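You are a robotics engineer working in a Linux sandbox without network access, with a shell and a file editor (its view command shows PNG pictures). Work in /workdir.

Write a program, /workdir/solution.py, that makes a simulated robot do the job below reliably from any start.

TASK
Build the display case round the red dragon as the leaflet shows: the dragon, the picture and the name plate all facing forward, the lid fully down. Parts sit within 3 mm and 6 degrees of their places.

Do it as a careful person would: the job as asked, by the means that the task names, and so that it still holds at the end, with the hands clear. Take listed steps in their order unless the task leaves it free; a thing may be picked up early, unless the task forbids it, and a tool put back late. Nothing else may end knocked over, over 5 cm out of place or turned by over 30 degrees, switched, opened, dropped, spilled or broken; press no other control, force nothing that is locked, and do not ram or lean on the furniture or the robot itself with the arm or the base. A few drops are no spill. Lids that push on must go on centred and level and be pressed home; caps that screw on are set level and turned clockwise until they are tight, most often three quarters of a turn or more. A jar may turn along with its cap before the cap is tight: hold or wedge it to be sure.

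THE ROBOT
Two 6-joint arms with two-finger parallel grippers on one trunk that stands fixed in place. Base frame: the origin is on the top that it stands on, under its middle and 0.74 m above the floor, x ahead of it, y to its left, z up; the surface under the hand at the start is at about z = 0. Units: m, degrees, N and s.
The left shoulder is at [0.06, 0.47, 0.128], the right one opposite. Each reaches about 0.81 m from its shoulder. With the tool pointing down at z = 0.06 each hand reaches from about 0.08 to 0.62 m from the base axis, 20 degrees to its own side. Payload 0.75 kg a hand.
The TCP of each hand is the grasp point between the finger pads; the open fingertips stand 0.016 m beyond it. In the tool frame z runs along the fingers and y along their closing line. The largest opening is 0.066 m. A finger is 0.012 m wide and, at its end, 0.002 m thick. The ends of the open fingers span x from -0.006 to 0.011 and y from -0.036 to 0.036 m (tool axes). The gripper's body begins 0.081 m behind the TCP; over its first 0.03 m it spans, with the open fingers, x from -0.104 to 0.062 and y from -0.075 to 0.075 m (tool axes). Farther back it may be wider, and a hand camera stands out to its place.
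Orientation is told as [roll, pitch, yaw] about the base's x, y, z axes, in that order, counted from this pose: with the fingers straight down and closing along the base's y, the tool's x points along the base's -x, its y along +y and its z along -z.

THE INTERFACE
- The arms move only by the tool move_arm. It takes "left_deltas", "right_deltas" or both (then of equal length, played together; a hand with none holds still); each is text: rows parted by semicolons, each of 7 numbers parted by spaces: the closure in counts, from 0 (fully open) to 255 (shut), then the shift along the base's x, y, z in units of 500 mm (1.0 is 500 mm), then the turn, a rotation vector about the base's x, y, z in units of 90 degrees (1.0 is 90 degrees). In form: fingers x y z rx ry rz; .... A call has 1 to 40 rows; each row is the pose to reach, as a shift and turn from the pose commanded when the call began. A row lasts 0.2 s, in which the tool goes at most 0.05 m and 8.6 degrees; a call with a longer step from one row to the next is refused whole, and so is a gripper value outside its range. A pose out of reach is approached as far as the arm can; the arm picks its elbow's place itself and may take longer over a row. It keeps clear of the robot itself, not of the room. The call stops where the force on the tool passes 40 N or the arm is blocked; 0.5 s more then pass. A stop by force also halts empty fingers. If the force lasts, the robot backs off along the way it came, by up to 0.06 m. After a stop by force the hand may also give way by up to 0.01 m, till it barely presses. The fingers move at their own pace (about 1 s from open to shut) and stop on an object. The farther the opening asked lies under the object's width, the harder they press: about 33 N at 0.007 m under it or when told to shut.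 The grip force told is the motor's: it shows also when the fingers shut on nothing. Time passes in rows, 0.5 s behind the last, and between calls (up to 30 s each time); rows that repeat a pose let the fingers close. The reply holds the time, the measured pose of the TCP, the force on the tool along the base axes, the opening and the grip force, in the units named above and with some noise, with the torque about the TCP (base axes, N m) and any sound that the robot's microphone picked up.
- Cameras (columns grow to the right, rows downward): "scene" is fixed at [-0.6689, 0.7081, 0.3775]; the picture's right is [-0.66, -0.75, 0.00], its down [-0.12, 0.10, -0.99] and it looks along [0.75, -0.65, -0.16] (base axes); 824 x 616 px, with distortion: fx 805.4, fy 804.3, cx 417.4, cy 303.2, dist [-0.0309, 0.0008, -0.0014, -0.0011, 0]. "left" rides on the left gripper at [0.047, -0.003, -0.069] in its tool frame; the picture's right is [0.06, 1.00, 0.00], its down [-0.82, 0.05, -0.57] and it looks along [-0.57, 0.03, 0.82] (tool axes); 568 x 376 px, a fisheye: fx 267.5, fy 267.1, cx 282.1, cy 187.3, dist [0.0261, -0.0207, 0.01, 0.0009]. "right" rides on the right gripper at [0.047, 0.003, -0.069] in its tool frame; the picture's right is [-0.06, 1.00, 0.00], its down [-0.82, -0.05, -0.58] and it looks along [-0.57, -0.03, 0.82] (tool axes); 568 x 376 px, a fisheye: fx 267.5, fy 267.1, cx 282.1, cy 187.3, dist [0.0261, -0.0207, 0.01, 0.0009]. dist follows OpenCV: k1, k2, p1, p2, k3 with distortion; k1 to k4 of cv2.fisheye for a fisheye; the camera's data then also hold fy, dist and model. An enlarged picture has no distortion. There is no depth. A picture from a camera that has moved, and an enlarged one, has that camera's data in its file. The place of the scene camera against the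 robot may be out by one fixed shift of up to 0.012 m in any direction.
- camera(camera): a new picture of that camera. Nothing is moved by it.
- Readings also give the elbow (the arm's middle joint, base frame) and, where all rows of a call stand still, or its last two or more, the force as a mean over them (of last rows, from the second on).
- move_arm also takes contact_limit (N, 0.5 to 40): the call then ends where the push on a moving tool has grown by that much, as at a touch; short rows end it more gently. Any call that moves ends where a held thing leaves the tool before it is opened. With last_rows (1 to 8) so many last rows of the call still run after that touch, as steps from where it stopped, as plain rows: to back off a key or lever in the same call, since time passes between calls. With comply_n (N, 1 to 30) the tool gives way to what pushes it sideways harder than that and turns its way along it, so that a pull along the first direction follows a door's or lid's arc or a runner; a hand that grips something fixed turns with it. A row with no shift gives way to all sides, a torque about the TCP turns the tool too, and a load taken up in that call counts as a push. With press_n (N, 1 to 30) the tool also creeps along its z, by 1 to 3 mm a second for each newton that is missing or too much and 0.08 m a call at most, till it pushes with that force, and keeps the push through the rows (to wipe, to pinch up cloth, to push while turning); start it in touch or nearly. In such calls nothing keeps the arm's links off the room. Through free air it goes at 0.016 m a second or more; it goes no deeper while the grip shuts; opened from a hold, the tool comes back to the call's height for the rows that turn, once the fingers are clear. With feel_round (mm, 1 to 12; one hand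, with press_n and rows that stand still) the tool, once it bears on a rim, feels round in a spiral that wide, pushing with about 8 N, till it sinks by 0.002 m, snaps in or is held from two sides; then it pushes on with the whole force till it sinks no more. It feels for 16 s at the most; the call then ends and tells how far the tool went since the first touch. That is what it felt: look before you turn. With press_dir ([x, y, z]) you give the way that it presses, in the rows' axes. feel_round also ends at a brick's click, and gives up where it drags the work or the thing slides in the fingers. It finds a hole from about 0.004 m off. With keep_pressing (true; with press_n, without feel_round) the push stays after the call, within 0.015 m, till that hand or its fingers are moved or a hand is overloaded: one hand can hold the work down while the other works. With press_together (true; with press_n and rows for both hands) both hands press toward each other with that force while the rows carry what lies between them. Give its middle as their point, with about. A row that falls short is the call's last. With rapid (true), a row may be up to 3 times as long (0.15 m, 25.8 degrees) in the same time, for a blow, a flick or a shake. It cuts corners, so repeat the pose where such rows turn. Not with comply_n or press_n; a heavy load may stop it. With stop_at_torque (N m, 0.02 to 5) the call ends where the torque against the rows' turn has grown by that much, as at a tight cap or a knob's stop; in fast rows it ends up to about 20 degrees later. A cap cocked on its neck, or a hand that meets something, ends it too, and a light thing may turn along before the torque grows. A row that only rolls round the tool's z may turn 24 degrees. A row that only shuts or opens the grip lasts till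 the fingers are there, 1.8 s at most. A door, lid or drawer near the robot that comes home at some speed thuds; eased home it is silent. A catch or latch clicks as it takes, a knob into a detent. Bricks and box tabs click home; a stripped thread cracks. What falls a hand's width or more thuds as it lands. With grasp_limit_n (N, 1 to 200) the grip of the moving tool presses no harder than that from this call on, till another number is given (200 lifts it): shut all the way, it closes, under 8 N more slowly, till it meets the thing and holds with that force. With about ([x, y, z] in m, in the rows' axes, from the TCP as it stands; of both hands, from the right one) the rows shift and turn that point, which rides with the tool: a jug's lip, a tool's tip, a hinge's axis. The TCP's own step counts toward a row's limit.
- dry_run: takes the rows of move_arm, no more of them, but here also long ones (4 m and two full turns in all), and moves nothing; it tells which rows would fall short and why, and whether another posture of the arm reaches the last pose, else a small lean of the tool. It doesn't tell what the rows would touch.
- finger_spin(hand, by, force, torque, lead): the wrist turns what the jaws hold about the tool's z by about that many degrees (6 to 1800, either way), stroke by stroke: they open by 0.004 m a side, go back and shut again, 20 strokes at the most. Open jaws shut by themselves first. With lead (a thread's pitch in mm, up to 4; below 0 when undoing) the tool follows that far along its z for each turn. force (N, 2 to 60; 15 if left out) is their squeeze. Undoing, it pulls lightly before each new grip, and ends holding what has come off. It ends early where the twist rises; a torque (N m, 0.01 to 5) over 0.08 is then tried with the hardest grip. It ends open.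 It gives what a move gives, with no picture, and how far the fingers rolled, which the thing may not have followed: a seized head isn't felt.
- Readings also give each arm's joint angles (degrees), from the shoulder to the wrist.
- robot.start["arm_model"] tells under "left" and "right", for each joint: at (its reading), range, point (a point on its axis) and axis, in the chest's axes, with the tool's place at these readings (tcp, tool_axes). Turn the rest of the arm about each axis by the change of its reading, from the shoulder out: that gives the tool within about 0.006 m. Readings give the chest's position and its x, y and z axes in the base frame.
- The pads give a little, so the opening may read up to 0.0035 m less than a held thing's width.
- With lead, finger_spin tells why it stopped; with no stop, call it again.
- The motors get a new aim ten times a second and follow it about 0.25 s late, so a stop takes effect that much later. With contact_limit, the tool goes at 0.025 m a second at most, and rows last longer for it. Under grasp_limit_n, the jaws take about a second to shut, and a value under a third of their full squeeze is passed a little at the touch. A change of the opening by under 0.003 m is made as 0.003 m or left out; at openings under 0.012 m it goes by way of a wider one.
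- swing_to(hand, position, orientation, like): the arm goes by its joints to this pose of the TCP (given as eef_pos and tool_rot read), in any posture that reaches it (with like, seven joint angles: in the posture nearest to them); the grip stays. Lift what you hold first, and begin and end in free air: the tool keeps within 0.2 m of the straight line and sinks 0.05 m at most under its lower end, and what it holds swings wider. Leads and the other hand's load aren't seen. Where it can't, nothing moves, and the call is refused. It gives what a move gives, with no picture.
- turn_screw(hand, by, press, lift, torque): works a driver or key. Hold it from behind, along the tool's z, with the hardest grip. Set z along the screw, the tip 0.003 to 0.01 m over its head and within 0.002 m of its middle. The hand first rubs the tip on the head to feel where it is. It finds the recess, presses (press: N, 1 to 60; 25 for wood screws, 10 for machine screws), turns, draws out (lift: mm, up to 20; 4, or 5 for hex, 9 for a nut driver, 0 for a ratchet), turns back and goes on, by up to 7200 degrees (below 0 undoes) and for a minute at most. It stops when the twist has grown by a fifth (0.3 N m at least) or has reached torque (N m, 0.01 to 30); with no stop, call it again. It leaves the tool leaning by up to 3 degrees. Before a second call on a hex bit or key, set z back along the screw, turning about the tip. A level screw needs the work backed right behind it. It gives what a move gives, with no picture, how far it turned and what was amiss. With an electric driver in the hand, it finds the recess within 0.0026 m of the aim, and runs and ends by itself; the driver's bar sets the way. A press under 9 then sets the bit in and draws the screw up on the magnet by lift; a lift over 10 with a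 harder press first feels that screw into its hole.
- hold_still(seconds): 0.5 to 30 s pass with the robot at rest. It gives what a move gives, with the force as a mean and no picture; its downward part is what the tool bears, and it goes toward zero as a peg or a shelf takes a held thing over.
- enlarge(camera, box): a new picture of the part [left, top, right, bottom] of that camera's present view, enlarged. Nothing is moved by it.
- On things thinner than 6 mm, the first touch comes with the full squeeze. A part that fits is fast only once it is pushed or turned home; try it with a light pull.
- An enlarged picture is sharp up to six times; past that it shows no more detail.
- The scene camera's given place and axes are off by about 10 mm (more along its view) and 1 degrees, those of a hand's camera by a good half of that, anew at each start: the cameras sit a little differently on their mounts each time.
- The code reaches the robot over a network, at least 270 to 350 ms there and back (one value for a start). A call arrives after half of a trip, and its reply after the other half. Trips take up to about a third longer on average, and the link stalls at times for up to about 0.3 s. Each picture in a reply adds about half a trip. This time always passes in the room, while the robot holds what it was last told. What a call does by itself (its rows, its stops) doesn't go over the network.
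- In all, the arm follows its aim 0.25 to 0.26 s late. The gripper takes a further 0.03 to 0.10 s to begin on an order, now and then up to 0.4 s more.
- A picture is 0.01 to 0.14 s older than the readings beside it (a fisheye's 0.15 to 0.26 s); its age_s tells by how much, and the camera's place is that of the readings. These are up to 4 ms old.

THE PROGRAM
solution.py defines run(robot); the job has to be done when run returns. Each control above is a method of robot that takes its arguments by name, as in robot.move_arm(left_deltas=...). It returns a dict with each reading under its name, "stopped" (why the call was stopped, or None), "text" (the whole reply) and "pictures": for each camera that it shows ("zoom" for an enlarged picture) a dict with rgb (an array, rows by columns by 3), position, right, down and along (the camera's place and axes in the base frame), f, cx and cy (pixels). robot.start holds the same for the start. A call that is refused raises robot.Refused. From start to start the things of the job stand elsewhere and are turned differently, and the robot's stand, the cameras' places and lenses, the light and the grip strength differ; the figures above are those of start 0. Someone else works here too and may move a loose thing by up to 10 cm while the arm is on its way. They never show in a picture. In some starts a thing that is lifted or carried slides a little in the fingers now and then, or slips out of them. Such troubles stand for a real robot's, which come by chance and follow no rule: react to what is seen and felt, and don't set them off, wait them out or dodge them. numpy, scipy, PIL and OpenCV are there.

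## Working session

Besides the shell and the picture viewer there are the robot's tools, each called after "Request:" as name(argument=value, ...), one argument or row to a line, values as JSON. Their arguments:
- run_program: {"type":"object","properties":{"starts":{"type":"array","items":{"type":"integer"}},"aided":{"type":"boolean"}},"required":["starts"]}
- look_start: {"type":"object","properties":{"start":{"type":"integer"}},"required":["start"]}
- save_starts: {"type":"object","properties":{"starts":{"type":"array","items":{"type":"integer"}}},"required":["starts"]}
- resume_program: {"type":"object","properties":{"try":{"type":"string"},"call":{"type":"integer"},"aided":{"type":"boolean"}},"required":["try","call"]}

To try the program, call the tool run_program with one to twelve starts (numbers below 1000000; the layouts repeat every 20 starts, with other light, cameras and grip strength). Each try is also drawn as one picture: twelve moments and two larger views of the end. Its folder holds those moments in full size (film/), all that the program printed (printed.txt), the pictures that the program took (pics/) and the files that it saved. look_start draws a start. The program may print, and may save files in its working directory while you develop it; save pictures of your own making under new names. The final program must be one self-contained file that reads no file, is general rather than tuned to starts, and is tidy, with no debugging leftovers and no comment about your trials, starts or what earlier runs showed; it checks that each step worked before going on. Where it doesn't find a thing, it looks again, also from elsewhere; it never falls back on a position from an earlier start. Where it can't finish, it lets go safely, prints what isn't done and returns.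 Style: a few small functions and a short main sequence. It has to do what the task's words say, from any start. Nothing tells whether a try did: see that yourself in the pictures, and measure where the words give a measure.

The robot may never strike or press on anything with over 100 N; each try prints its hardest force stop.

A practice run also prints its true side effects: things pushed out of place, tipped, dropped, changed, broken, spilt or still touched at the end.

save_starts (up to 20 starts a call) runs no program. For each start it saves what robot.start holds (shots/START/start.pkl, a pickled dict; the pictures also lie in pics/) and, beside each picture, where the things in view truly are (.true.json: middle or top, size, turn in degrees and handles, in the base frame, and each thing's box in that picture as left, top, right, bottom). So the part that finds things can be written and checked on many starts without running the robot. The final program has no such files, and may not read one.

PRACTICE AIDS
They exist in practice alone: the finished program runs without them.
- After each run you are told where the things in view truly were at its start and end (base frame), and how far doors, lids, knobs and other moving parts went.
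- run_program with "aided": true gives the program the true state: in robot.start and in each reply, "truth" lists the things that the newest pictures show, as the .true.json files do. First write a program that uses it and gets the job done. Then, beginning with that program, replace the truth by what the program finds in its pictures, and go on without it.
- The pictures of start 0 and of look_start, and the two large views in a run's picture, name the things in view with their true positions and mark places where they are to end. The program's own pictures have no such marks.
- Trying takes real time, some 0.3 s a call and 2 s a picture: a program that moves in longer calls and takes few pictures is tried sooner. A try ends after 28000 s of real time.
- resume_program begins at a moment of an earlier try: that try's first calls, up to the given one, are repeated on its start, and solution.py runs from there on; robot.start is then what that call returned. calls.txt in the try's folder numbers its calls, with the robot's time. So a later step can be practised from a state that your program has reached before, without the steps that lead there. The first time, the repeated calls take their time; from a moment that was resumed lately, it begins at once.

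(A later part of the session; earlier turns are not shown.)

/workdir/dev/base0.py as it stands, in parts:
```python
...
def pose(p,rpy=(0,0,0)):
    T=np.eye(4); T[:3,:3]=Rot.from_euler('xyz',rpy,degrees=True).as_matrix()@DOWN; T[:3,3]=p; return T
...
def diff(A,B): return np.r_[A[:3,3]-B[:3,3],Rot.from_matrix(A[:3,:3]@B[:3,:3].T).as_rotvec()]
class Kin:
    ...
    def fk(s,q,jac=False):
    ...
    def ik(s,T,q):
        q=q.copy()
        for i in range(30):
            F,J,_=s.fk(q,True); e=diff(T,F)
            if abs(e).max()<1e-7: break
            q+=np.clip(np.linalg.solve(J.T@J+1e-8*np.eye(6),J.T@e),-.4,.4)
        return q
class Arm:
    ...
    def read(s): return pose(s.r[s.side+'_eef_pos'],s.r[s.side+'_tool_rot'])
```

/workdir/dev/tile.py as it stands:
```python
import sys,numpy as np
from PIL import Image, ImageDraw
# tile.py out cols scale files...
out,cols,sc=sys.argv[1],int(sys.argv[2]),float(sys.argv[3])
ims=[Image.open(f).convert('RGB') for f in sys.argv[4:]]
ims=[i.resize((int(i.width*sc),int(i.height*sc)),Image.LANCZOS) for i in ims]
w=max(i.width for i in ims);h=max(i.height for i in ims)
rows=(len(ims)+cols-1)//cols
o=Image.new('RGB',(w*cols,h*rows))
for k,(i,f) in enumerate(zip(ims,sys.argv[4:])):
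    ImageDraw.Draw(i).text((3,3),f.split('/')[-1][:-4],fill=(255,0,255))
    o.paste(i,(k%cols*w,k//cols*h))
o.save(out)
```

```bash
cd /workdir && cat > /tmp/t.py <<'EOF'
import sys; sys.path.insert(0,'dev')
from base0 import *
np.set_printoptions(precision=2,suppress=True,linewidth=200)
d=pickle.load(open('runs/005_start19/d.pkl','rb'))
k=Kin(d['start'],'left')
for n,(t,Ts,r) in enumerate(d['L'][12:12+36]):
    qr=np.radians(r['left_joint angles'])[[0,1,3,4,5,6]]
    M=pose(r['left_eef_pos'],r['left_tool_rot'])
    q=k.ik(M,qr); qc=k.ik(Ts[-1],qr)
    print(np.degrees(qr).round() if n%3==0 else '   ','e',np.degrees(q-qc),'dx',(diff(M,Ts[-1])[:3]*1e3).round(1), 'fk %.1f'%(np.linalg.norm(diff(M,k.fk(qr))[:3])*1e3))
EOF
python3 /tmp/t.py; Z=($(ls runs/005_start19/pics/*zoom.png)); python3 dev/tile.py /tmp/a.png 3 1 ${Z[3]} ${Z[5]} ${Z[6]} ${Z[7]} ${Z[10]} ${Z[11]}
```

```text
[ 42.  -8. 102.   0.  88.  66.] e [ 0.08  0.69  0.19 -0.03  0.64 -0.16] dx [-1.6  1.  -4.7] fk 0.4
    e [0.26 1.18 0.74 0.09 0.31 0.  ] dx [ -2.7   0.1 -10.2] fk 0.6
    e [-0.23  0.23  0.11 -0.22 -0.11 -0.06] dx [ 1.6  1.3 -1.8] fk 0.3
[ 60.   9.  70.   0. 102.  20.] e [-0.02  0.59  0.5  -0.04  0.3   0.56] dx [-0.2  0.8 -6.6] fk 0.3
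    e [0.31 1.41 0.73 0.13 0.04 0.31] dx [ -1.5  -2.6 -13.5] fk 0.3
    e [-0.29  0.41  0.07 -0.1  -0.13 -0.31] dx [ 2.7  0.  -3.2] fk 0.7
[ 62.  43.  17.  -0. 122.  35.] e [ -0.37   8.73 -12.38  -0.14   9.06  -1.43] dx [ 0.1  7.7 -9.7] fk 0.3
    e [ 0.24 -1.39  6.31  0.03 -2.57 -0.64] dx [ -3.2   1.4 -18.6] fk 0.4
    e [-0.31 -3.16  7.18 -0.1  -3.42 -1.26] dx [ 0.1  6.1 -7.6] fk 0.4
[50. -7. 98.  0. 90. 14.] e [-0.48 -0.26  1.5  -0.07  0.12 -1.  ] dx [-1.7  6.6 -6.4] fk 0.5
    e [ 0.01 -0.26  2.3   0.06 -0.19 -0.81] dx [ -5.3   6.  -10.5] fk 0.5
    e [-0.8  -1.1   1.54 -0.2  -0.4  -1.72] dx [ 0.1  7.9 -2. ] fk 0.4
[63.  5. 86.  0. 90.  4.] e [-0.54 -1.26  3.28  0.2  -0.73 -0.82] dx [-2.2 11.1 -8.6] fk 0.2
    e [-0.04 -0.4   2.88  0.36 -0.51 -0.81] dx [ -4.8   7.6 -12.3] fk 0.2
    e [-0.49 -1.23  2.1   0.13 -0.48 -1.46] dx [-0.8  8.1 -2.7] fk 0.8
[ 55.  22.  57.  -0. 102.  81.] e [ 0.34 -1.46  4.28 -0.21 -1.43 -1.09] dx [-6.4  5.5 -9.9] fk 0.2
    e [ 0.09 -0.11  3.34 -0.06 -0.81 -1.01] dx [ -3.6   4.1 -16. ] fk 0.7
    e [-0.54 -1.14  3.18 -0.1  -1.44 -1.35] dx [ 1.   6.6 -6.9] fk 0.2
[ 41.  10.  75.   0.  97. -16.] e [-0.17  0.34  1.74  0.03 -0.41 -0.79] dx [ -1.5   2.8 -11.4] fk 0.2
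    e [-0.19  0.26  2.51  0.14 -0.43 -0.99] dx [ -3.5   4.2 -14.7] fk 0.4
    e [-0.74 -0.66  2.24 -0.11 -0.88 -1.48] dx [ 0.   7.4 -7. ] fk 0.1
[ 48. -17. 105.   0.  93. -28.] e [-0.6   0.04  1.42  0.16 -0.47 -0.69] dx [-0.2  3.6 -7.6] fk 0.4
    e [ 0.13 -0.39  2.22 -0.    0.09 -0.96] dx [-5.9  5.9 -9.7] fk 0.2
    e [-0.61 -1.22  1.46 -0.18 -0.11 -1.22] dx [-1.9  7.4 -2. ] fk 0.2
[45. -1. 87.  0. 95. 64.] e [-0.17 -0.74  2.35 -0.04 -0.4  -1.55] dx [-4.4  6.1 -7.6] fk 0.6
    e [-0.02  0.17  2.18 -0.1  -0.06 -1.02] dx [ -4.    4.7 -12.2] fk 0.1
    e [-0.35 -0.95  1.63 -0.35 -0.41 -0.96] dx [-1.6  6.4 -2.6] fk 0.4
[ 63.  -2.  90.   0.  93. -19.] e [-0.56 -0.9   2.16  0.05 -0.19 -0.63] dx [-0.7  8.8 -5.7] fk 0.2
    e [ 0.11 -0.07  2.57  0.02 -0.16 -0.65] dx [ -4.2   6.9 -12.8] fk 0.4
    e [-0.42 -0.95  1.78 -0.04 -0.42 -1.2 ] dx [-0.3  6.8 -3.4] fk 0.3
[ 42.  -4.  90.   0.  95. -18.] e [-0.6  -0.76  2.32  0.14 -0.36 -1.9 ] dx [-3.5  7.4 -7.5] fk 0.5
    e [-0.19  0.04  2.45  0.01 -0.18 -1.19] dx [ -4.4   5.5 -12.8] fk 0.3
    e [-0.99 -1.08  1.8   0.03 -0.5  -1.7 ] dx [-0.7  8.4 -2.9] fk 0.6
[48. 14. 69.  0. 98. 48.] e [-0.47 -1.12  3.26  0.05 -1.01 -1.43] dx [-2.7  8.  -8.5] fk 0.1
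    e [ 0.08  0.02  3.21  0.14 -0.84 -0.69] dx [ -4.8   3.8 -16.7] fk 0.5
    e [-0.8  -0.79  2.54  0.02 -1.19 -1.56] dx [ 1.4  7.2 -7.3] fk 0.2
```

View /tmp/a.png

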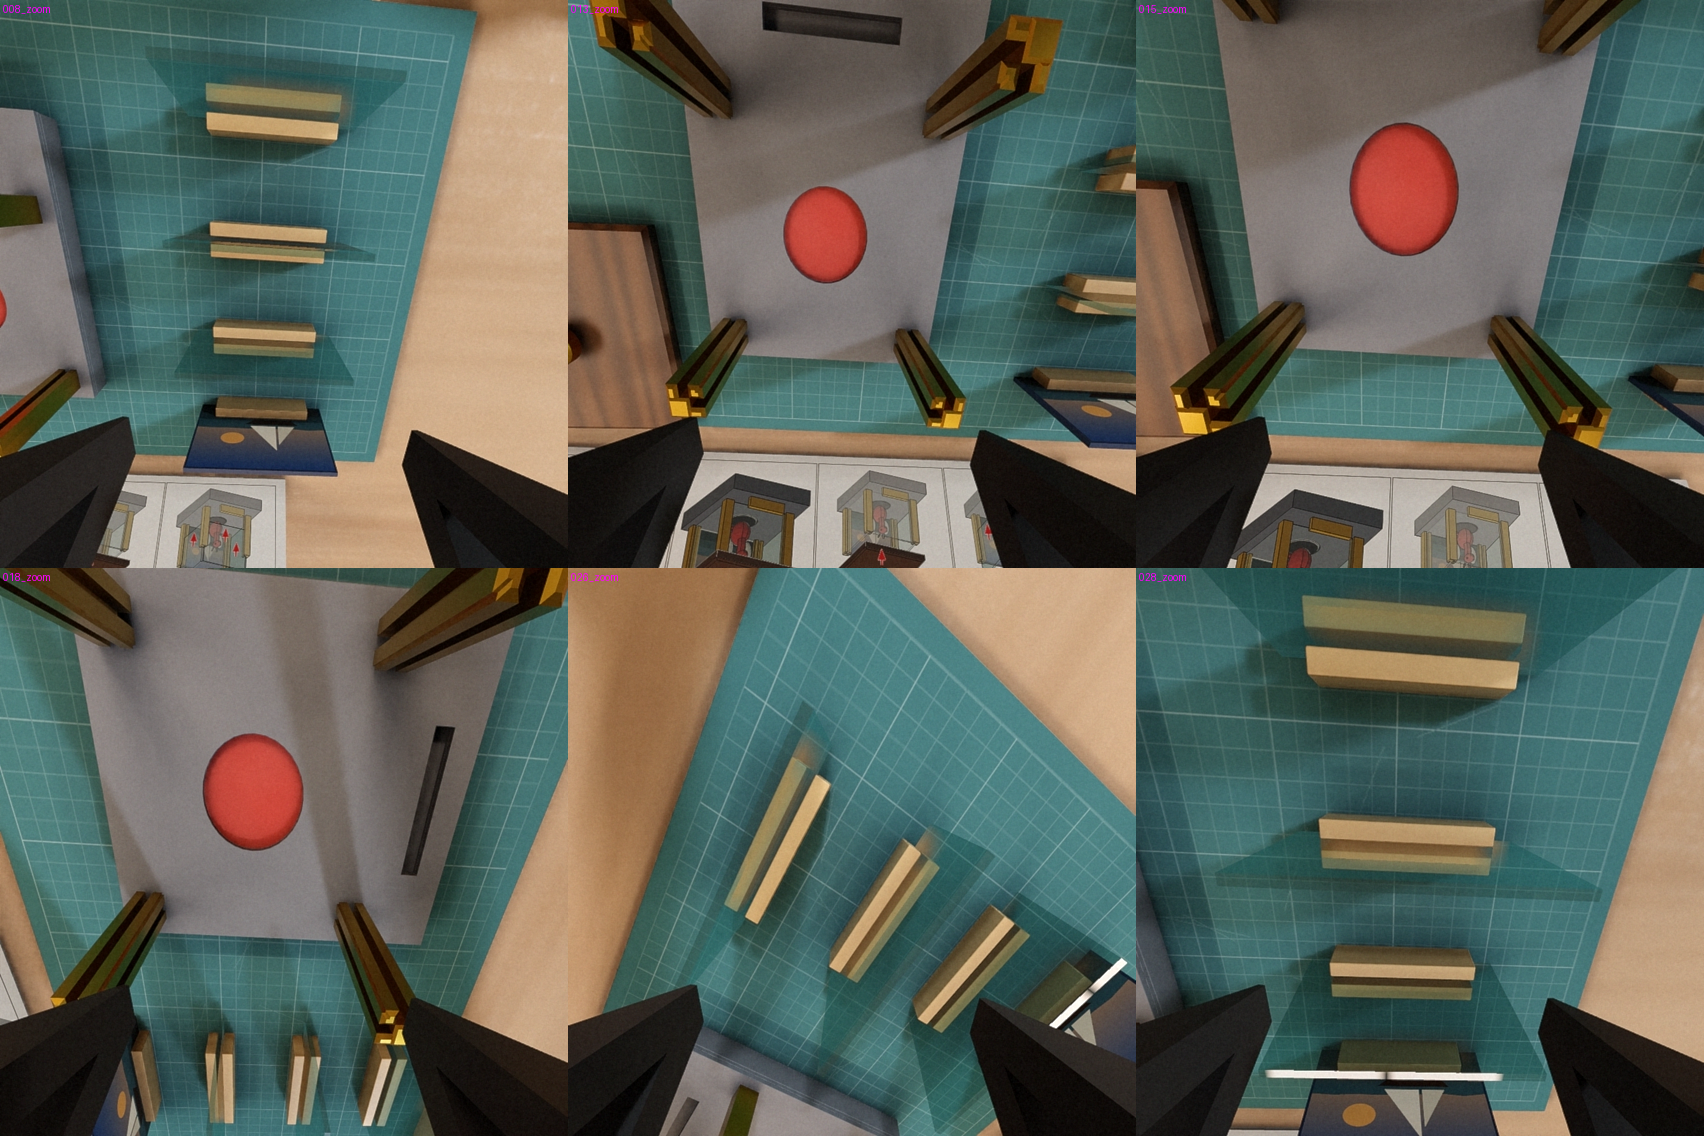

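```bash
cd /workdir && cat > dev/vt.py <<'EOF'
import numpy as np, cv2, pickle
from scipy.spatial.transform import Rotation as Rot
from scipy import ndimage as ndi, optimize as opt
from PIL import Image
np.set_printoptions(precision=4,suppress=True,linewidth=200)
class V:
    def __init__(s,p,B=(0,0,0)):
        s.rgb=p['rgb'];s.f=p['f'];s.c=np.array([p['cx'],p['cy']])
        s.R=Rot.from_matrix(np.array([p['right'],p['down'],p['along']]).T).as_matrix();s.t=p['position']-np.array(B)
        s.R0=s.R.copy();s.t0=s.t.copy()
    def proj(s,P,d=None):
        R,t=(s.R,s.t) if d is None else (cv2.Rodrigues(np.array(d[3:6]))[0]@s.R,s.t+d[:3])
        c=(np.asarray(P)-t)@R; return s.f*c[...,:2]/np.maximum(c[...,2:],1e-4)+s.c
    def apply(s,d): s.R=cv2.Rodrigues(np.array(d[3:6]))[0]@s.R; s.t=s.t+d[:3]
    def back(s,uv,z):
        uv=np.asarray(uv,float);r=np.concatenate([(uv-s.c)/s.f,np.ones(uv.shape[:-1]+(1,))],-1)@s.R.T
        return s.t+r*((z-s.t[2])/r[...,2:])
    def rect(s,xr,yr,z,res):
        X,Y=np.meshgrid(np.arange(xr[0],xr[1],res),np.arange(yr[0],yr[1],res),indexing='ij')
        uv=s.proj(np.stack([X,Y,0*X+z],-1)).astype(np.float32)
        return cv2.remap(s.rgb,uv[...,0],uv[...,1],cv2.INTER_LINEAR)
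EOF
cat > /tmp/t.py <<'EOF'
import sys; sys.path.insert(0,'dev')
from vt import *
d=pickle.load(open('runs/005_start19/d.pkl','rb'))
print([l for l in d['L'][18][2]['text'].split('\n') if not l.startswith(('left_','right_','chest'))], [k for k in d['L'][18][2] if not k.startswith(('left_','right_','chest'))])
vs=[V(r['pictures']['zoom'],d['B']) for r in d['pics'][:2]]
pts=[]
for v in vs:
    im=cv2.GaussianBlur(v.rgb.astype(np.float32),(0,0),.7)
    m=(im[...,1]-im[...,0]>5)&(im[...,2]-im[...,0]>5); wood=(im[...,0]-im[...,2]>30)
    e=m&~ndi.binary_erosion(m)&ndi.binary_dilation(wood,iterations=3)
    pts.append(np.argwhere(e)[:,::-1])
def res(x):
    out=[]
    for v,p in zip(vs,pts):
        v.R=v.R0;v.t=v.t0;v.apply(x);P=v.back(p,.008)
        out.append(np.maximum(abs(P[:,0])-.14,abs(P[:,1])-.29))
    return np.concatenate(out)
x=np.zeros(6)
for sc in (.01,.003,.0005): x=opt.least_squares(res,x,loss='cauchy',f_scale=sc,x_scale=.01).x
print(x,np.median(abs(res(x))))
a=vs[1].rect((-.15,.15),(-.3,0),.008,.0004);b=vs[0].rect((-.15,.15),(0,.3),.008,.0004)
Image.fromarray(np.hstack([a,b])).save('/tmp/a.png')
pickle.dump(x,open('/tmp/scene19.pkl','wb'))
from scipy.signal import find_peaks
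for v,xr,yr,ax in ((vs[1],(-.125,-.105),(-.29,0),0),(vs[0],(-.125,-.105),(0,.29),0),(vs[0],(-.14,.14),(.245,.275),1),(vs[1],(-.14,.14),(-.275,-.245),1)):
    g=v.rect(xr,yr,.008,.0001)[...,0].astype(float).mean(ax); g=ndi.gaussian_filter1d(g,2)-ndi.median_filter(g,41)
    p,_=find_peaks(g,height=2.5,distance=15); print([(round((yr,xr)[ax][0]*1e3+i*.1,1),int(g[i])) for i in p.tolist()])
EOF
python3 /tmp/t.py
```

```text
['time_s: 95.8', 'left hand out of reach, approached as far as the arm can: row 4 (row 4: the arm is stretched; short by 0.007 m and 1.0 degrees)', "left joints allow a turn about the tool's z of: [210.0, -140.0]"] ['stopped', 'text', 'time_s', 'left hand out of reach, approached as far as the arm can', "left joints allow a turn about the tool's z of", 'truth', 'pictures']
[-0.0065 -0.0002  0.0103 -0.0062  0.0064 -0.0003] 0.0002732177169868233
[(-280.9, 11), (-271.1, 19), (-261.1, 10), (-250.9, 8), (-241.1, 6), (-231.0, 3), (-220.9, 8), (-181.1, 5), (-170.9, 36), (-160.9, 7), (-151.1, 9), (-140.9, 14), (-130.8, 8), (-121.0, 19), (-110.8, 13), (-100.7, 7), (-90.9, 10), (-80.8, 11), (-70.8, 17)]
[(9.6, 8), (19.4, 8), (29.4, 35), (39.6, 10), (49.4, 7), (59.5, 13), (69.7, 9), (79.5, 24), (89.6, 15), (99.8, 9), (109.5, 10), (120.3, 10), (129.9, 22), (139.6, 9), (149.8, 12), (159.9, 7), (169.8, 9), (179.9, 31), (190.0, 6), (199.8, 9), (210.1, 12), (220.1, 7), (230.0, 31), (240.2, 11), (250.2, 8), (260.1, 14), (270.3, 3)]
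[(-130.9, 6), (-120.9, 29), (-110.8, 13), (-100.8, 14), (-90.7, 12), (-80.7, 13), (-70.6, 37), (-60.6, 13), (-50.5, 13), (-40.5, 11), (-30.0, 11), (-20.3, 35), (-10.3, 14), (-0.2, 13), (9.8, 12), (19.9, 12), (30.0, 34), (40.0, 14), (50.1, 12), (60.2, 13), (70.3, 13), (80.3, 35), (90.4, 14), (100.5, 10), (110.6, 14), (120.7, 11), (130.7, 38)]
[(-130.8, 5), (-120.8, 29), (-110.8, 10), (-100.8, 12), (-90.7, 10), (-80.7, 10), (-70.7, 32), (-60.8, 8), (-50.6, 11), (-40.6, 9), (-30.0, 11), (-20.4, 32), (-10.4, 12), (-0.3, 11), (9.7, 12), (19.8, 12), (29.8, 33), (39.9, 13), (49.9, 11), (60.0, 11), (70.1, 11), (80.1, 35), (90.2, 12), (100.2, 11), (110.3, 14), (120.4, 12), (130.4, 37)]
```

View /tmp/a.png

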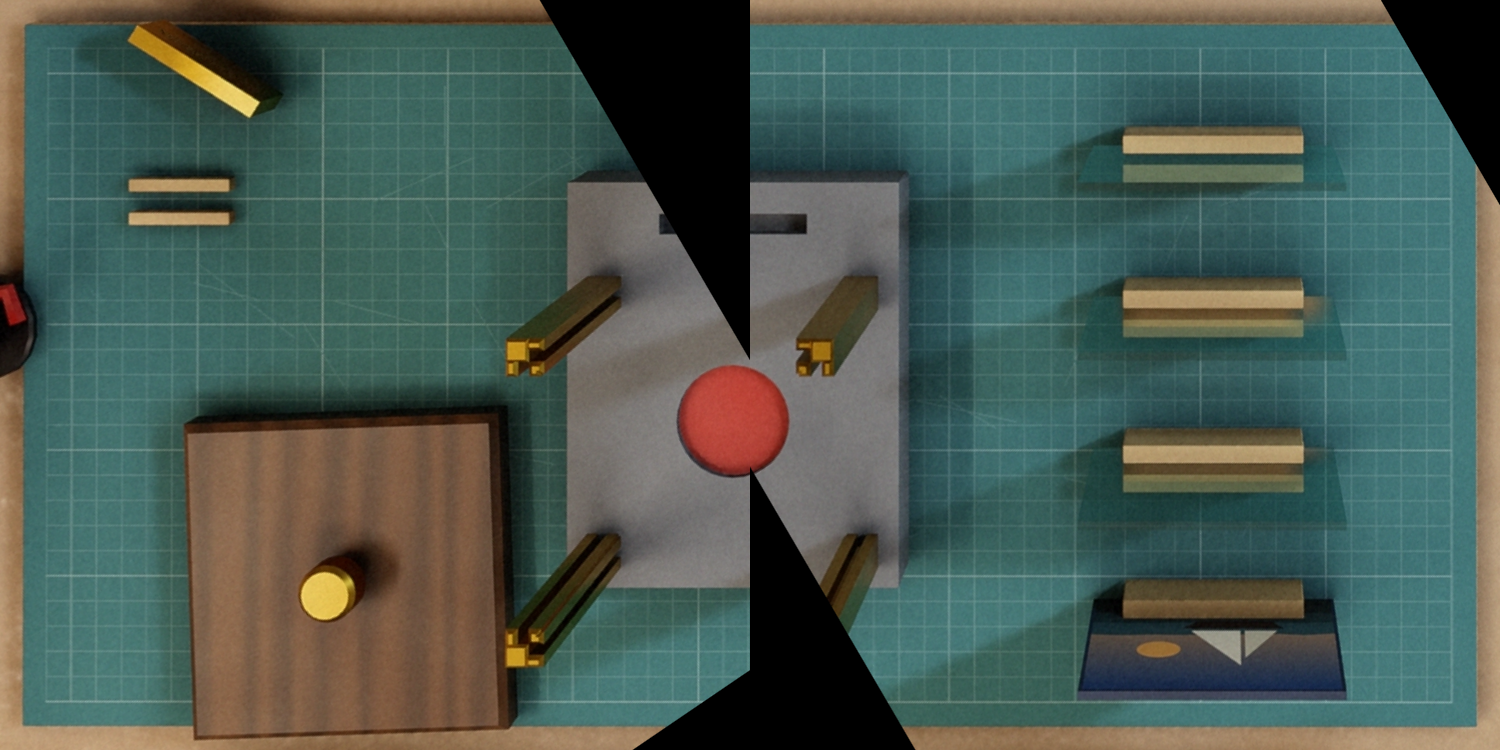

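```bash
cd /workdir && cat >> dev/vt.py <<'EOF'

def ridges(v,sig=1.3):
    im=v.rgb.astype(np.float32)
    b=np.log(cv2.GaussianBlur(im,(0,0),1.5)+4)
    teal=(b[...,1]-b[...,0]>.2)&(b[...,2]-b[...,0]>.12)&(b[...,2]-b[...,1]<.3)
    teal=cv2.erode(cv2.morphologyEx(teal.astype(np.uint8),cv2.MORPH_CLOSE,np.ones((5,5))),np.ones((9,9)),borderValue=0)>0
    g=cv2.GaussianBlur(np.log(im@np.float32([.5,.35,.15])+10),(0,0),sig)
    gy,gx=np.gradient(g);gxy,gxx=np.gradient(gx);gyy=np.gradient(gy,axis=0)
    root=np.hypot((gxx-gyy)/2,gxy);st=root-(gxx+gyy)/2
    S=lambda a:cv2.GaussianBlur(a*np.maximum(st,0),(0,0),2)
    ang=.5*np.arctan2(S(-2*gxy),S(gyy-gxx));nx,ny=np.cos(ang),np.sin(ang)
    t=(gx*nx+gy*ny)/np.maximum(st,1e-6)
    ok=teal&(abs(t)<.55)&(st>1.5*np.median(root[teal]))&(root>.3*st)
    y,x=np.nonzero(ok)
    uv=np.c_[x+(t*nx)[ok],y+(t*ny)[ok]]
    return uv,np.c_[-ny[ok],nx[ok]],st[ok]
def locate(v,verbose=False):
    uv,tan,st=ridges(v)
    ray=np.c_[(uv-v.c)/v.f,np.ones(len(uv))];n=np.cross(ray,np.c_[tan,0*st]);n/=np.linalg.norm(n,axis=1)[:,None]
    w=np.minimum(st/np.percentile(st,80),1)**2
    R=v.R.copy()
    for sc in (.15,.1,.07,.05,.04,.03,.03,.03):
        N=n@R.T;k=(abs(N[:,1])<abs(N[:,0])).astype(int);e=np.eye(3)[k];r=(N*e).sum(1)
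        J=np.cross(N,e);W=w/(1+(r/sc)**2)**2
        R=cv2.Rodrigues(-np.linalg.solve(J.T@(J*W[:,None]),J.T@(W*r)))[0]@R
    R1=R.copy()
    ok=(abs(r)<.1)&((ray@R.T)[:,2]<-.45*np.linalg.norm(ray,axis=1));ray,k,w,st,uv=ray[ok],1-k[ok],w[ok],st[ok],uv[ok]
    i=np.arange(len(k));D=ray@R.T;u=-D[i,k]/D[:,2]
    hs=v.t[2]-.008+np.arange(-.025,.025,.001)
    Z=np.array([np.exp(-2j*np.pi*hs[:,None]*u[k==a]/.01)@w[k==a] for a in (0,1)])
    b=abs(Z).sum(0).argmax();t=np.r_[np.angle(Z[:,b])/2/np.pi*.01,hs[b]];coh=abs(Z).sum(0)[b]/w.sum()
    for sc in (.002,.002,.0015,.001,.001,.0007,.0005,.0004,.0003,.0003,.0003):
        D=ray@R.T;u=-D[i,k]/D[:,2];x=t[k]+t[2]*u;r=x-np.round(x,2)
        G=np.eye(3)[k]+np.outer(u,[0,0,1]);J=np.c_[G,np.cross(D,G)*(-t[2]/D[:,2:])]
        W=w/(1+(r/sc)**2)**2*D[:,2]**2;H=J.T@(J*W[:,None])
        d=-np.linalg.solve(H,J.T@(W*r));t+=d[:3];R=cv2.Rodrigues(d[3:])[0]@R
    on=abs(r)<.0006;idx=np.round(x*100).astype(int)%5;marg=[]
    for a in (0,1):
        s=np.array([np.mean(st[on&(k==a)&(idx==m)]) for m in range(5)]);marg.append(np.sort(s)[-1]/np.sort(s)[-2])
        t[a]+=.03-.01*s.argmax();t[a]+=.05*np.round((v.t[a]-t[a])/.05)
    t[2]+=.008;v.R,v.t=R,t
    v.grid=(uv[on],k[on],w[on])
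    if verbose: print(len(k),'coh %.2f on %.2f rms %.2f'%(coh,w[on].sum()/w.sum(),r[on].std()*1e3),np.round(marg,1),'dR1 %.2f'%np.degrees(Rot.from_matrix(R@R1.T).magnitude()),'dt',((v.t-v.t0)*1e3).round(1),'dR',np.degrees(Rot.from_matrix(v.R@v.R0.T).as_rotvec()).round(2))
EOF
cat > /tmp/t.py <<'EOF'
import sys,time; sys.path.insert(0,'dev')
from vt import *
d=pickle.load(open('runs/005_start19/d.pkl','rb'))
t=time.time()
for r in d['pics'][3:]:
    v=V(r['pictures']['zoom'],d['B']);locate(v,True)
print(time.time()-t)
EOF
python3 /tmp/t.py
```

```text
7445 coh 0.64 on 0.98 rms 0.18 [2.3 1.9] dR1 5.88 dt [-3.6  2.1 -2.5] dR [1.03 0.23 0.07]
4900 coh 0.75 on 0.95 rms 0.22 [2.3 2.1] dR1 3.00 dt [-3.1  2.5 -1.1] dR [ 1.11  0.2  -0.09]
4833 coh 0.51 on 0.97 rms 0.20 [2.1 2.1] dR1 5.29 dt [-3.8  2.2 -2.6] dR [ 1.13 -0.01  0.06]
4835 coh 0.51 on 0.99 rms 0.19 [1.9 1.8] dR1 3.79 dt [-3.7  2.7 -2.2] dR [1.1  0.08 0.09]
5147 coh 0.38 on 0.29 rms 0.32 [1.1 2. ] dR1 0.43 dt [  6.6 -24.2 -14.5] dR [6.1  1.13 0.51]
5631 coh 0.43 on 0.52 rms 0.30 [2.  1.9] dR1 2.38 dt [ 4.5 20.  -0.4] dR [-2.57 -0.22  0.21]
5907 coh 0.61 on 0.50 rms 0.30 [1.9 1.5] dR1 1.36 dt [ 19.6  -8.7 -13.5] dR [3.16 2.46 1.25]
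8988 coh 0.41 on 0.98 rms 0.16 [2.3 1.8] dR1 5.25 dt [-0.4  6.5 -2.3] dR [ 0.83 -0.15 -0.13]
9290 coh 0.68 on 0.98 rms 0.17 [2.1 1.8] dR1 5.17 dt [-4.3  2.9 -2.3] dR [1.   0.18 0.04]
8934 coh 0.62 on 0.98 rms 0.17 [2.3 2.1] dR1 4.17 dt [-4.1 -0.8 -1.7] dR [ 0.91  0.54 -0.17]
7335 coh 0.73 on 1.00 rms 0.14 [1.9 2.1] dR1 7.28 dt [ 0.2  8.5 -2.6] dR [-0.39 -3.75  2.29]
6109 coh 0.79 on 0.97 rms 0.19 [2.2 2.2] dR1 4.71 dt [-3.1 10.1 -6. ] dR [ 0.47 -3.61  1.54]
8161 coh 0.66 on 0.99 rms 0.15 [2.2 2.2] dR1 5.55 dt [-3.1 11.7 -4. ] dR [ 0.44 -3.27  0.94]
6550 coh 0.69 on 1.00 rms 0.14 [1.9 2.2] dR1 5.27 dt [-3.2 10.3 -4.6] dR [ 0.17 -3.59  1.84]
6439 coh 0.49 on 0.99 rms 0.15 [2.2 2.2] dR1 5.70 dt [-4.8  2.4  1.4] dR [ 1.24 -3.13  2.62]
7621 coh 0.63 on 0.99 rms 0.15 [2.1 2.2] dR1 7.83 dt [-7.8 13.6 -3.4] dR [ 0.87 -3.63  1.29]
7875 coh 0.46 on 0.99 rms 0.16 [2.1 2.2] dR1 6.91 dt [-13.4  10.8   0.7] dR [ 1.91 -3.94  2.57]
4490 coh 0.20 on 1.00 rms 0.14 [2.2 2.1] dR1 3.36 dt [ 0.1  9.  -4.3] dR [ 0.32 -3.89  3.16]
8619 coh 0.73 on 1.00 rms 0.11 [2.2 2.2] dR1 7.02 dt [ 0.2  2.5 -2.4] dR [-0.04 -3.59  3.59]
7412 coh 0.27 on 1.00 rms 0.14 [2.2 2.1] dR1 2.58 dt [-2.9  0.8 -5.3] dR [-0.77 -4.06  2.86]
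0.5388894081115723
```

```bash
cd /workdir && python3 - <<'EOF'
s=open('dev/vt.py').read()
old=s[s.index("    for sc in (.15,.1"):s.index("    R1=R.copy()")]
new='''    i=np.arange(len(w))
    for sc in (.2,.15,.1,.1,.07,.07):
        D=ray@R.T;T=np.cross(n@R.T,[0,0,1]);k=(abs(T[:,1])>abs(T[:,0])).astype(int);e=np.eye(3)[k]
        a=e@R;dd=a[:,:2]-ray[:,:2]*a[:,2:];L=np.linalg.norm(dd,axis=1)[:,None];dd/=L
        r=(tan[:,0]*dd[:,1]-tan[:,1]*dd[:,0])*np.sign((tan*dd).sum(1))
        J=np.cross(e,np.cross(ray,np.c_[dd,0*r])@R.T)/L;W=w/(1+(r/sc)**2)**2
        R=cv2.Rodrigues(-np.linalg.solve(J.T@(J*W[:,None]),J.T@(W*r)))[0]@R
'''
open('dev/vt.py','w').write(s.replace(old,new).replace("ok=(abs(r)<.1)&","ok=(abs(r)<.2)&"))
EOF
cat > /tmp/t.py <<'EOF'
import sys,time; sys.path.insert(0,'dev')
from vt import *
from base0 import *
d=pickle.load(open('runs/005_start19/d.pkl','rb'))
data={'left':[],'right':[]}
for n,r in enumerate(d['pics'][3:]):
    v=V(r['pictures']['zoom'],d['B']);locate(v,n in (3,4,5,6,17,19));data[r['side']].append((v,r))
def X(x):
    T=np.eye(4);T[:3,3]=x[:3];T[:3,:3]=cv2.Rodrigues(np.array(x[3:6]))[0];return T
def M(R,t):
    T=np.eye(4);T[:3,3]=t;T[:3,:3]=R;return T
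for side in data:
    k=Kin(d['start'],side);Q=[];C=[];E=[]
    for v,r in data[side]:
        T=pose(r[side+'_eef_pos'],r[side+'_tool_rot']);E.append(diff(np.linalg.inv(T)@M(v.R0,v.t0+d['B']),np.eye(4)))
    E0=X(np.mean(E,0));print(np.mean(E,0),np.std(E,0))
    for v,r in data[side]:
        Q.append(k.ik(M(v.R0,v.t0+d['B'])@np.linalg.inv(E0),np.radians(r[side+'_joint angles'])[[0,1,3,4,5,6]]));C.append(M(v.R,v.t+d['B']))
    def res(x,pr=False):
        out=[]
        for q,c in zip(Q,C):
            T,J,P=k.fk(q,True);tau=-(J[2]+np.cross(J[3:].T,-.12*T[:3,2])[:,2])
            e=diff(k.fk(q+x[:6]+tau*x[12:18])@X(x[6:12])@E0,c)*np.r_[[1e3]*3,[57.3*4]*3];out.append(e)
            if pr: print((e/[1,1,1,4,4,4]).round(2))
        return np.r_[np.ravel(out),x[:6]*10,x[6:9]*100,x[9:12]*50,x[12:]*10]
    x=opt.least_squares(res,np.zeros(18)).x;res(x,True);print(np.degrees(x[:6]).round(2),(x[6:9]*1e3).round(1),np.degrees(x[9:12]).round(2),np.degrees(x[12:]).round(2))
EOF
python3 /tmp/t.py
```

```text
2104 coh 0.19 on 0.19 rms 0.34 [1.1 2. ] dR1 0.79 dt [ -4.5  24.7 -29.4] dR [-17.51  52.85  -6.89]
2767 coh 0.17 on 0.19 rms 0.32 [1.9 1.1] dR1 1.23 dt [ -8.4 -15.5  -6.8] dR [-62.88 -12.55  -4.25]
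2081 coh 0.22 on 0.31 rms 0.27 [1.7 1.3] dR1 1.79 dt [ -9.9   3.2 -36.5] dR [ 65.71   9.02 -12.36]
2167 coh 0.04 on 0.17 rms 0.33 [1.6 1.2] dR1 2.15 dt [ 9.7  4.4 -8.4] dR [  2.59 -32.83 -22.07]
132 coh 0.28 on 0.33 rms 0.28 [1.3 nan] dR1 0.88 dt [ 14.7   5.2 -14.1] dR [  3.21 -16.43 -33.03]
216 coh 0.41 on 0.28 rms 0.33 [nan 1.2] dR1 0.99 dt [  5.7  -7.6 -12.2] dR [-13.93   4.97 -34.73]
numpy/_core/fromnumeric.py:3860: RuntimeWarning: Mean of empty slice.
  return _methods._mean(a, axis=axis, dtype=dtype,
numpy/_core/_methods.py:144: RuntimeWarning: invalid value encountered in divide
  ret = ret.dtype.type(ret / rcount)
Traceback (most recent call last):
  File "/tmp/t.py", line 15, in <module>
    T=pose(r[side+'_eef_pos'],r[side+'_tool_rot']);E.append(diff(np.linalg.inv(T)@M(v.R0,v.t0+d['B']),np.eye(4)))
           ~^^^^^^^^^^^^^^^^^
KeyError: 'left_eef_pos'
```

```bash
cd /workdir && sed -i 's/J=np.cross(e,np.cross(ray/J=-np.cross(e,np.cross(ray/' dev/vt.py && python3 - <<'EOF'
s=open('/tmp/t.py').read()
a=s.index("    for v,r in data[side]:\n        T=pose");b=s.index("    for v,r in data[side]:\n        Q.app")
s=s[:a]+"    v=V(d['start']['pictures'][side]);E0=np.linalg.inv(k.T0)@M(v.R,v.t);print(diff(E0,np.eye(4)))\n"+s[b:]
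s=s.replace("np.radians(r[side+'_joint angles'])[[0,1,3,4,5,6]]","k.q0")
open('/tmp/t.py','w').write(s)
EOF
python3 /tmp/t.py
```

```text
5637 coh 0.46 on 0.98 rms 0.20 [1.9 1.8] dR1 4.32 dt [-3.7  2.7 -2.2] dR [1.1  0.08 0.09]
6067 coh 0.37 on 0.33 rms 0.33 [1.  2.4] dR1 1.70 dt [  2.7 -17.7 -14.1] dR [4.46 0.24 0.45]
6443 coh 0.43 on 0.99 rms 0.17 [2.3 2.3] dR1 5.33 dt [ 3.6  6.8 -2.3] dR [ 0.5  -0.37  0.08]
6919 coh 0.61 on 0.50 rms 0.30 [1.9 1.5] dR1 1.43 dt [ 20.1  -8.5 -13.5] dR [3.13 2.55 1.29]
4828 coh 0.20 on 0.99 rms 0.15 [2.2 2.1] dR1 3.39 dt [ 0.1  9.  -4.3] dR [ 0.32 -3.89  3.16]
7829 coh 0.27 on 1.00 rms 0.14 [2.2 2.1] dR1 2.60 dt [-2.9  0.8 -5.3] dR [-0.77 -4.05  2.86]
[ 0.0474 -0.0029 -0.0681 -0.4904 -0.4616  1.4586]
[ 3.67 -2.55 -0.24  0.57 -0.66  0.03]
[ 5.16 -4.56 -0.72  0.26 -0.79  0.3 ]
[-25.1    3.8   -5.86  -0.66   3.6    0.14]
[ 1.86  0.13 -4.73  0.29 -1.15  0.04]
[ 1.87  7.14  5.03 -0.66 -0.17 -0.42]
[ 6.6   0.98 -3.18 -0.25  1.25  0.19]
[-3.23  4.94  6.43 -0.81 -0.43 -1.06]
[ 5.13  0.69  1.93 -0.29  0.79  0.16]
[ 1.59 -0.5  -0.07  0.54 -0.67 -0.13]
[ 1.51  1.29  0.17  1.14 -0.37  0.94]
[-0.54  3.4  -1.77 -0.58  0.11 -0.39] [  7.2   2.3 -11.1] [ 0.53 -1.71  0.01] [  0.    -2.65   5.24 -19.81  -4.37  -0.01]
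[ 0.0471  0.0026 -0.0691 -0.4692 -0.4985  1.5735]
[-0.16 -0.02  0.14  0.23 -0.24  0.05]
[ 7.94 -0.42  0.17 -0.18  1.58  0.09]
[-3.01 -0.08  0.22  0.03 -0.23  0.05]
[-2.27  0.85  0.    0.01 -0.23  0.05]
[-2.11  0.37 -0.19 -0.15 -0.23  0.04]
[-2.4  -0.91 -0.55  0.13 -0.3   0.09]
[-0.08 -1.61 -0.44  0.07 -0.09  0.1 ]
[ 1.33 -2.45 -0.26  0.15 -0.27 -0.04]
[ 1.28  0.32 -0.52 -0.07 -0.17 -0.39]
[ 1.33 -0.09  0.59  0.04  0.13  0.07]
[ 2.13 -1.   -0.37 -3.13 -2.11 -0.46] [-4.8  2.4  3. ] [ 0.57  0.04 -0.02] [-0.    1.22  1.36  4.09  2.4   0.  ]
```

```bash
cd /workdir && python3 - <<'EOF'
s=open('dev/vt.py').read()
old=s[s.index("    i=np.arange(len(w))\n    for sc in (.2,"):s.index("    for sc in (.002,")]
new='''    D=ray@R.T;T=np.cross(n@R.T,[0,0,1]);k=(abs(T[:,1])<abs(T[:,0])).astype(int)
    ok=(abs(T[:,:2]).min(1)<.45*abs(T[:,:2]).max(1))&(D[:,2]<-.5*np.linalg.norm(ray,axis=1));ray,k,w,st,uv=ray[ok],k[ok],w[ok],st[ok],uv[ok]
    i=np.arange(len(k));h=v.t[2]-.008
    A=h+np.arange(-.024,.025,.002);Bb=np.arange(-.12*h,.12*h,.002);best=(0,)
    sub=[np.flatnonzero(k==a) for a in (0,1)];sub=[q[::len(q)//500+1] for q in sub]
    for tx in np.radians(np.arange(-7.5,8,1.5)):
      for ty in np.radians(np.arange(-7.5,8,1.5)):
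        Rt=cv2.Rodrigues(np.array([tx,ty,0]))[0]@v.R;Z=[]
        for a,q in enumerate(sub):
            D=ray[q]@Rt.T;u=(200j*np.pi*D[:,:2]/D[:,2:]).astype(np.complex64)
            Z.append((np.exp(np.outer(A,u[:,a]))*w[q])@np.exp(np.outer(u[:,1-a],Bb*(2*a-1)))/w[q].sum())
        S=abs(Z[0])+abs(Z[1]);ia,ib=np.unravel_index(S.argmax(),S.shape)
        if S.max()>best[0]: best=(S.max(),cv2.Rodrigues(np.array([0,0,np.arctan2(Bb[ib],A[ia])]))[0]@Rt,np.r_[np.angle([z[ia,ib] for z in Z])/200/np.pi,np.hypot(A[ia],Bb[ib])])
    coh,R,t=best;R1=R.copy()
'''
open('dev/vt.py','w').write(s.replace(old,new))
EOF
time python3 /tmp/t.py
```

```text
6248 coh 1.88 on 0.96 rms 0.20 [1.9 1.8] dR1 0.45 dt [-3.7  2.7 -2.2] dR [1.1  0.08 0.09]
6763 coh 1.81 on 0.94 rms 0.21 [2.3 2.1] dR1 1.02 dt [ 0.2 -4.2 -3.7] dR [0.81 0.61 0.11]
7045 coh 1.84 on 0.98 rms 0.18 [2.3 2.2] dR1 1.24 dt [ 3.6  6.8 -2.3] dR [ 0.5  -0.37  0.08]
7672 coh 1.83 on 0.96 rms 0.20 [2.2 1.9] dR1 0.25 dt [ 7.5  1.4 -3. ] dR [0.2  0.1  0.08]
5115 coh 1.95 on 0.98 rms 0.16 [2.2 2.2] dR1 0.66 dt [ 0.1  9.  -4.3] dR [ 0.32 -3.89  3.16]
8162 coh 1.91 on 0.99 rms 0.15 [2.2 2.1] dR1 0.79 dt [-2.9  0.8 -5.3] dR [-0.77 -4.05  2.86]
[ 0.0474 -0.0029 -0.0681 -0.4904 -0.4616  1.4586]
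[-0.22  0.05  0.11  0.06  0.01 -0.02]
[-0.28 -0.52 -0.09 -0.06 -0.06 -0.03]
[ 0.32  0.4  -0.03 -0.07  0.06  0.04]
[ 0.15  0.17 -0.44 -0.06 -0.02 -0.02]
[ 0.33  0.24  0.06 -0.04 -0.01 -0.04]
[-0.35 -0.    0.16  0.    0.03  0.01]
[ 0.04 -0.41  0.13  0.    0.02 -0.01]
[ 0.03 -0.06  0.39 -0.02 -0.02  0.13]
[-0.06 -0.15 -0.1   0.1   0.05 -0.04]
[-0.36  0.11 -0.14  0.05 -0.01 -0.01]
[-0.23  0.58  0.13 -0.2   0.33 -0.16] [5.2 1.8 0.4] [-0.44 -0.12  0.01] [-0.   -0.65 -0.33 -0.49 -1.19  0.  ]
[ 0.0471  0.0026 -0.0691 -0.4692 -0.4985  1.5735]
[ 0.76  0.14  0.2   0.18 -0.01  0.09]
[-0.7  -0.57  0.52 -0.08 -0.06  0.07]
[-1.55  0.21  0.34  0.03 -0.02  0.09]
[-0.94  0.86  0.04  0.01 -0.    0.06]
[-1.35  0.21 -0.32 -0.09 -0.13  0.06]
[-0.63 -0.08 -0.56 -0.03 -0.04  0.14]
[ 0.64 -0.84 -0.59 -0.1  -0.07  0.15]
[ 2.13 -2.22 -0.01  0.05 -0.04 -0.06]
[ 1.96  0.04 -0.34 -0.04  0.03 -0.42]
[ 2.12 -1.19  0.57  0.09  0.25 -0.06]
[ 2.   -0.74 -0.27 -3.04 -2.32 -0.59] [-4.8  2.3  1.2] [ 0.58  0.15 -0.02] [-0.    0.96  1.52  3.28  2.31  0.  ]
real	0m4.145s
user	0m7.666s
sys	0m0.168s
```

```bash
cd /workdir && cat > /tmp/t2.py <<'EOF'
import sys,time; sys.path.insert(0,'dev')
from vt import *
d=pickle.load(open('runs/005_start19/d.pkl','rb'))
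vs=[]
for n,r in enumerate(d['pics'][3:]):
    v=V(r['pictures']['zoom'],d['B']);locate(v);vs.append(v)
pickle.dump(vs,open('/tmp/vs19.pkl','wb'))
def edge(v,a,b,nrm,rng=.004):
    a,b,nrm=map(np.array,(a,b,nrm));s=np.arange(-rng,rng,.00005)
    P=a+np.linspace(0,1,40)[:,None,None]*(b-a)+s[None,:,None]*nrm;uv=v.proj(P).astype(np.float32)
    if uv.min()<0 or uv[...,0].max()>567 or uv[...,1].max()>410: return np.nan
    g=np.log(cv2.remap(v.rgb.astype(np.float32),uv[...,0],uv[...,1],cv2.INTER_LINEAR).mean(0)+200)
    g=np.linalg.norm(ndi.gaussian_filter1d(g,4,axis=0,order=1),axis=1);return (a@nrm+s[g.argmax()])*1e3
I=[2,3,4,5,6,12,13,14,15,16]
print(np.array([vs[i].t*1e3 for i in I]).T.round())
z=.036
for nm,a,b,n in [('L',(-.02,.064,z),(.03,.064,z),(0,1,0)),('R',(-.02,-.064,z),(.03,-.064,z),(0,1,0)),('B',(.074,-.03,z),(.074,.03,z),(1,0,0)),('F',(-.082,-.03,z),(-.082,.03,z),(1,0,0)),
  ('sf',(-.070,-.02,z),(-.070,.02,z),(1,0,0)),('sb',(-.062,-.02,z),(-.062,.02,z),(1,0,0)),('sl',(-.068,.028,z),(-.064,.028,z),(0,1,0)),('sr',(-.068,-.028,z),(-.064,-.028,z),(0,1,0)),
  ('c',(.008,.022,z),(.012,.022,z),(0,1,0)),('c',(.008,-.022,z),(.012,-.022,z),(0,1,0)),('c',(.032,-.002,z),(.032,.002,z),(1,0,0)),('c',(-.012,-.002,z),(-.012,.002,z),(1,0,0))]:
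    print(nm,np.round([edge(vs[i],a,b,n) for i in I],1))
T=[]
for i in I:
    for sx in (1,-1):
        for sy in (1,-1):
            c=np.array([.01+.05*sx,.05*sy,.138]);u=vs[i].proj(c)
            if u.min()>25 and u[0]<545 and u[1]<415:
                im=vs[i].rect((c[0]-.012,c[0]+.01199),(c[1]-.012,c[1]+.01199),.138,.00008)[::sx,::sy].copy()
                for m in range(0,300,25): im[m,:6]=255;im[:6,m]=255
                im[150,::4]=255;im[::4,150]=255
                T.append((np.linalg.norm(c-vs[i].t),im,((vs[i].t-c)*[sx,sy,1]*1e3).round()))
T.sort(key=lambda t:t[0]);print([t[2] for t in T[:10]]);T=[t[1] for t in T]
Image.fromarray(np.vstack([np.hstack(T[:5]),np.hstack(T[5:10])])).save('/tmp/a.png')
EOF
python3 /tmp/t2.py
```

```text
[[ -6.  11.   5.   2.   8. -49. -34. -51. -87. -94.]
 [  1.  -1. -22.  14.  11. -38. -35. -41. -42. -87.]
 [276. 230. 238. 248. 248. 298. 236. 265. 266. 275.]]
L [64.7 64.8 64.9 64.7 64.6 64.9 65.   nan  nan  nan]
R [-64.2 -64.3   nan -64.3 -64.4 -63.9 -64.  -63.9 -63.9 -63.5]
B [74.7 74.7 74.6 74.8  nan  nan  nan 75.2  nan  nan]
F [  nan   nan -82.6 -82.5 -82.7 -82.  -82.2 -82.  -81.8   nan]
sf [  nan   nan -70.4 -70.3 -70.3 -69.9 -70.1 -69.8 -69.6   nan]
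sb [-62.3   nan -62.5 -62.4 -62.5 -61.9 -62.  -61.8 -61.6 -61.6]
sl [28.9  nan 29.  28.8 28.8 29.2 29.3 29.3 29.2  nan]
sr [-28.4   nan -28.3 -28.5 -28.5 -28.  -28.1 -28.1 -28.1 -27.7]
c [22.  22.  22.2 21.9 21.8 22.3 22.3 22.3  nan 22.6]
c [-21.6 -21.5 -21.3 -21.6 -21.7 -21.1 -21.2 -21.2   nan -20.8]
c [31.9 32.  31.9 32.  32.  32.4 32.2 32.6  nan 32.7]
c [-11.5 -11.6 -11.6 -11.5 -11.6 -11.  -11.2 -10.9   nan -10.8]
[array([ -6., -15.,  98.]), array([-48., -39., 110.]), array([ 11.,  -9., 127.]), array([ 47.,  -8., 128.]), array([-34., -49., 138.]), array([ 54.,  37., 137.]), array([  9., -12., 160.]), array([-66., -51., 138.]), array([  9., -88., 160.])]Traceback (most recent call last):
  File "/tmp/t2.py", line 32, in <module>
    Image.fromarray(np.vstack([np.hstack(T[:5]),np.hstack(T[5:10])])).save('/tmp/a.png')
                    ~~~~~~~~~^^^^^^^^^^^^^^^^^^^^^^^^^^^^^^^^^^^^^^^
    return _nx.concatenate(arrs, 0, dtype=dtype, casting=casting)
           ~~~~~~~~~~~~~~~^^^^^^^^^^^^^^^^^^^^^^^^^^^^^^^^^^^^^^^
ValueError: all the input array dimensions except for the concatenation axis must match exactly, but along dimension 1, the array at index 0 has size 1500 and the array at index 1 has size 1200
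```

View /tmp/a.png

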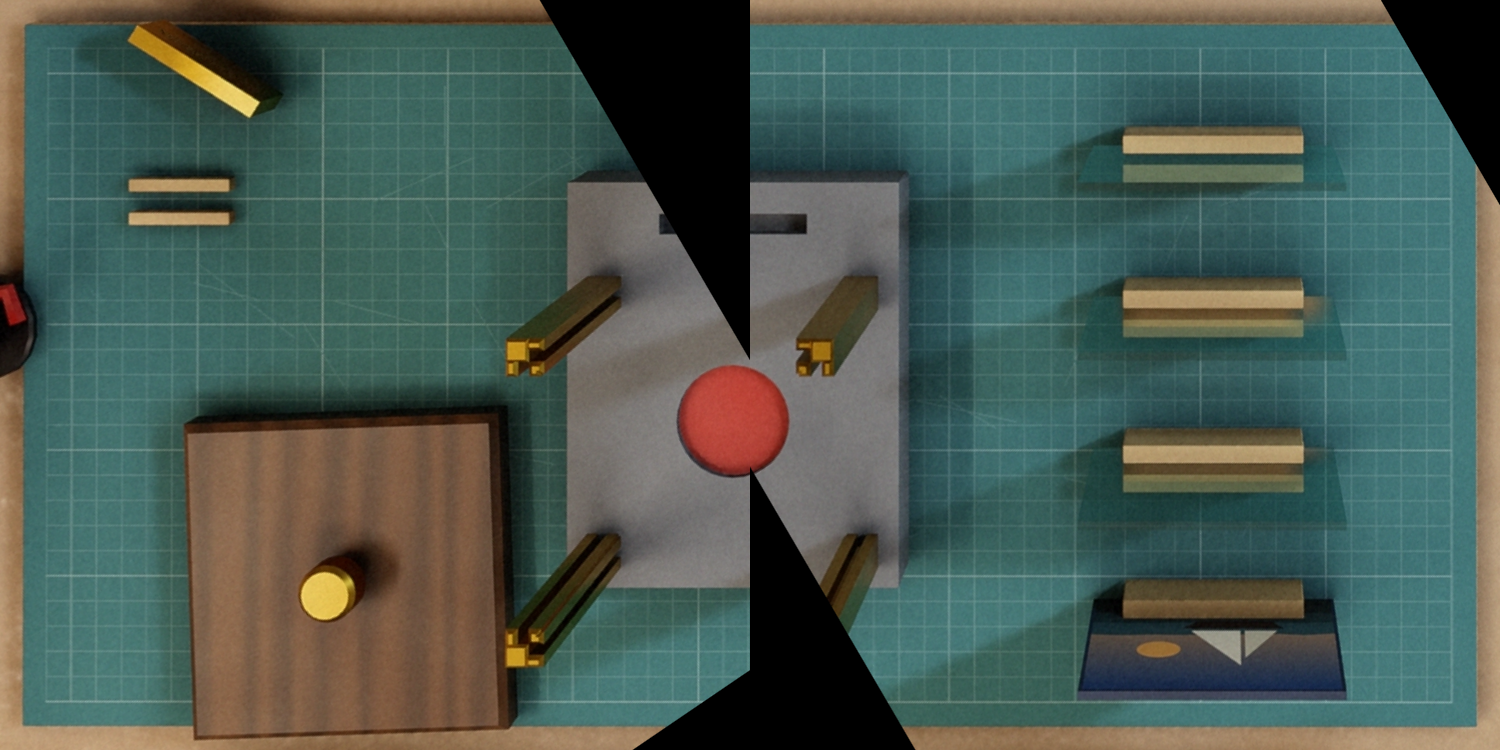

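```bash
cd /workdir && sed -i 's/T\[:5\]/T[:4]/; s/T\[5:10\]/T[4:8]/; s/^z=.036/z=.038/' /tmp/t2.py && python3 /tmp/t2.py | head -15 | tail -12
```

```text
L [64.2 64.1 64.1 64.2 64.1 64.1 64.   nan  nan  nan]
R [-63.7 -63.7   nan -63.6 -63.7 -63.7 -63.7 -63.7 -63.8 -63.7]
B [74.  74.  74.  74.1  nan  nan  nan 74.   nan  nan]
F [  nan   nan -81.8 -81.7 -81.8 -81.8 -81.7 -81.7 -81.8   nan]
sf [  nan   nan -69.6 -69.6 -69.6 -69.7 -69.7 -69.6 -69.7   nan]
sb [-61.8   nan -61.8 -61.8 -61.8 -61.8 -61.8 -61.7 -61.9 -61.9]
sl [28.7  nan 28.5 28.7 28.6 28.7 28.7 28.7 28.6  nan]
sr [-28.1   nan -28.2 -28.1 -28.2 -28.1 -28.1 -28.2 -28.2 -28.2]
c [21.8 21.8 21.7 21.8 21.7 21.9 21.8 21.7  nan 21.7]
c [-21.4 -21.3 -21.3 -21.2 -21.4 -21.2 -21.3 -21.4   nan -21.4]
c [31.6 31.7 31.7 31.8 31.7 31.8 31.6 31.8  nan 31.6]
c [-11.4 -11.4 -11.4 -11.4 -11.4 -11.4 -11.4 -11.3   nan -11.5]
```

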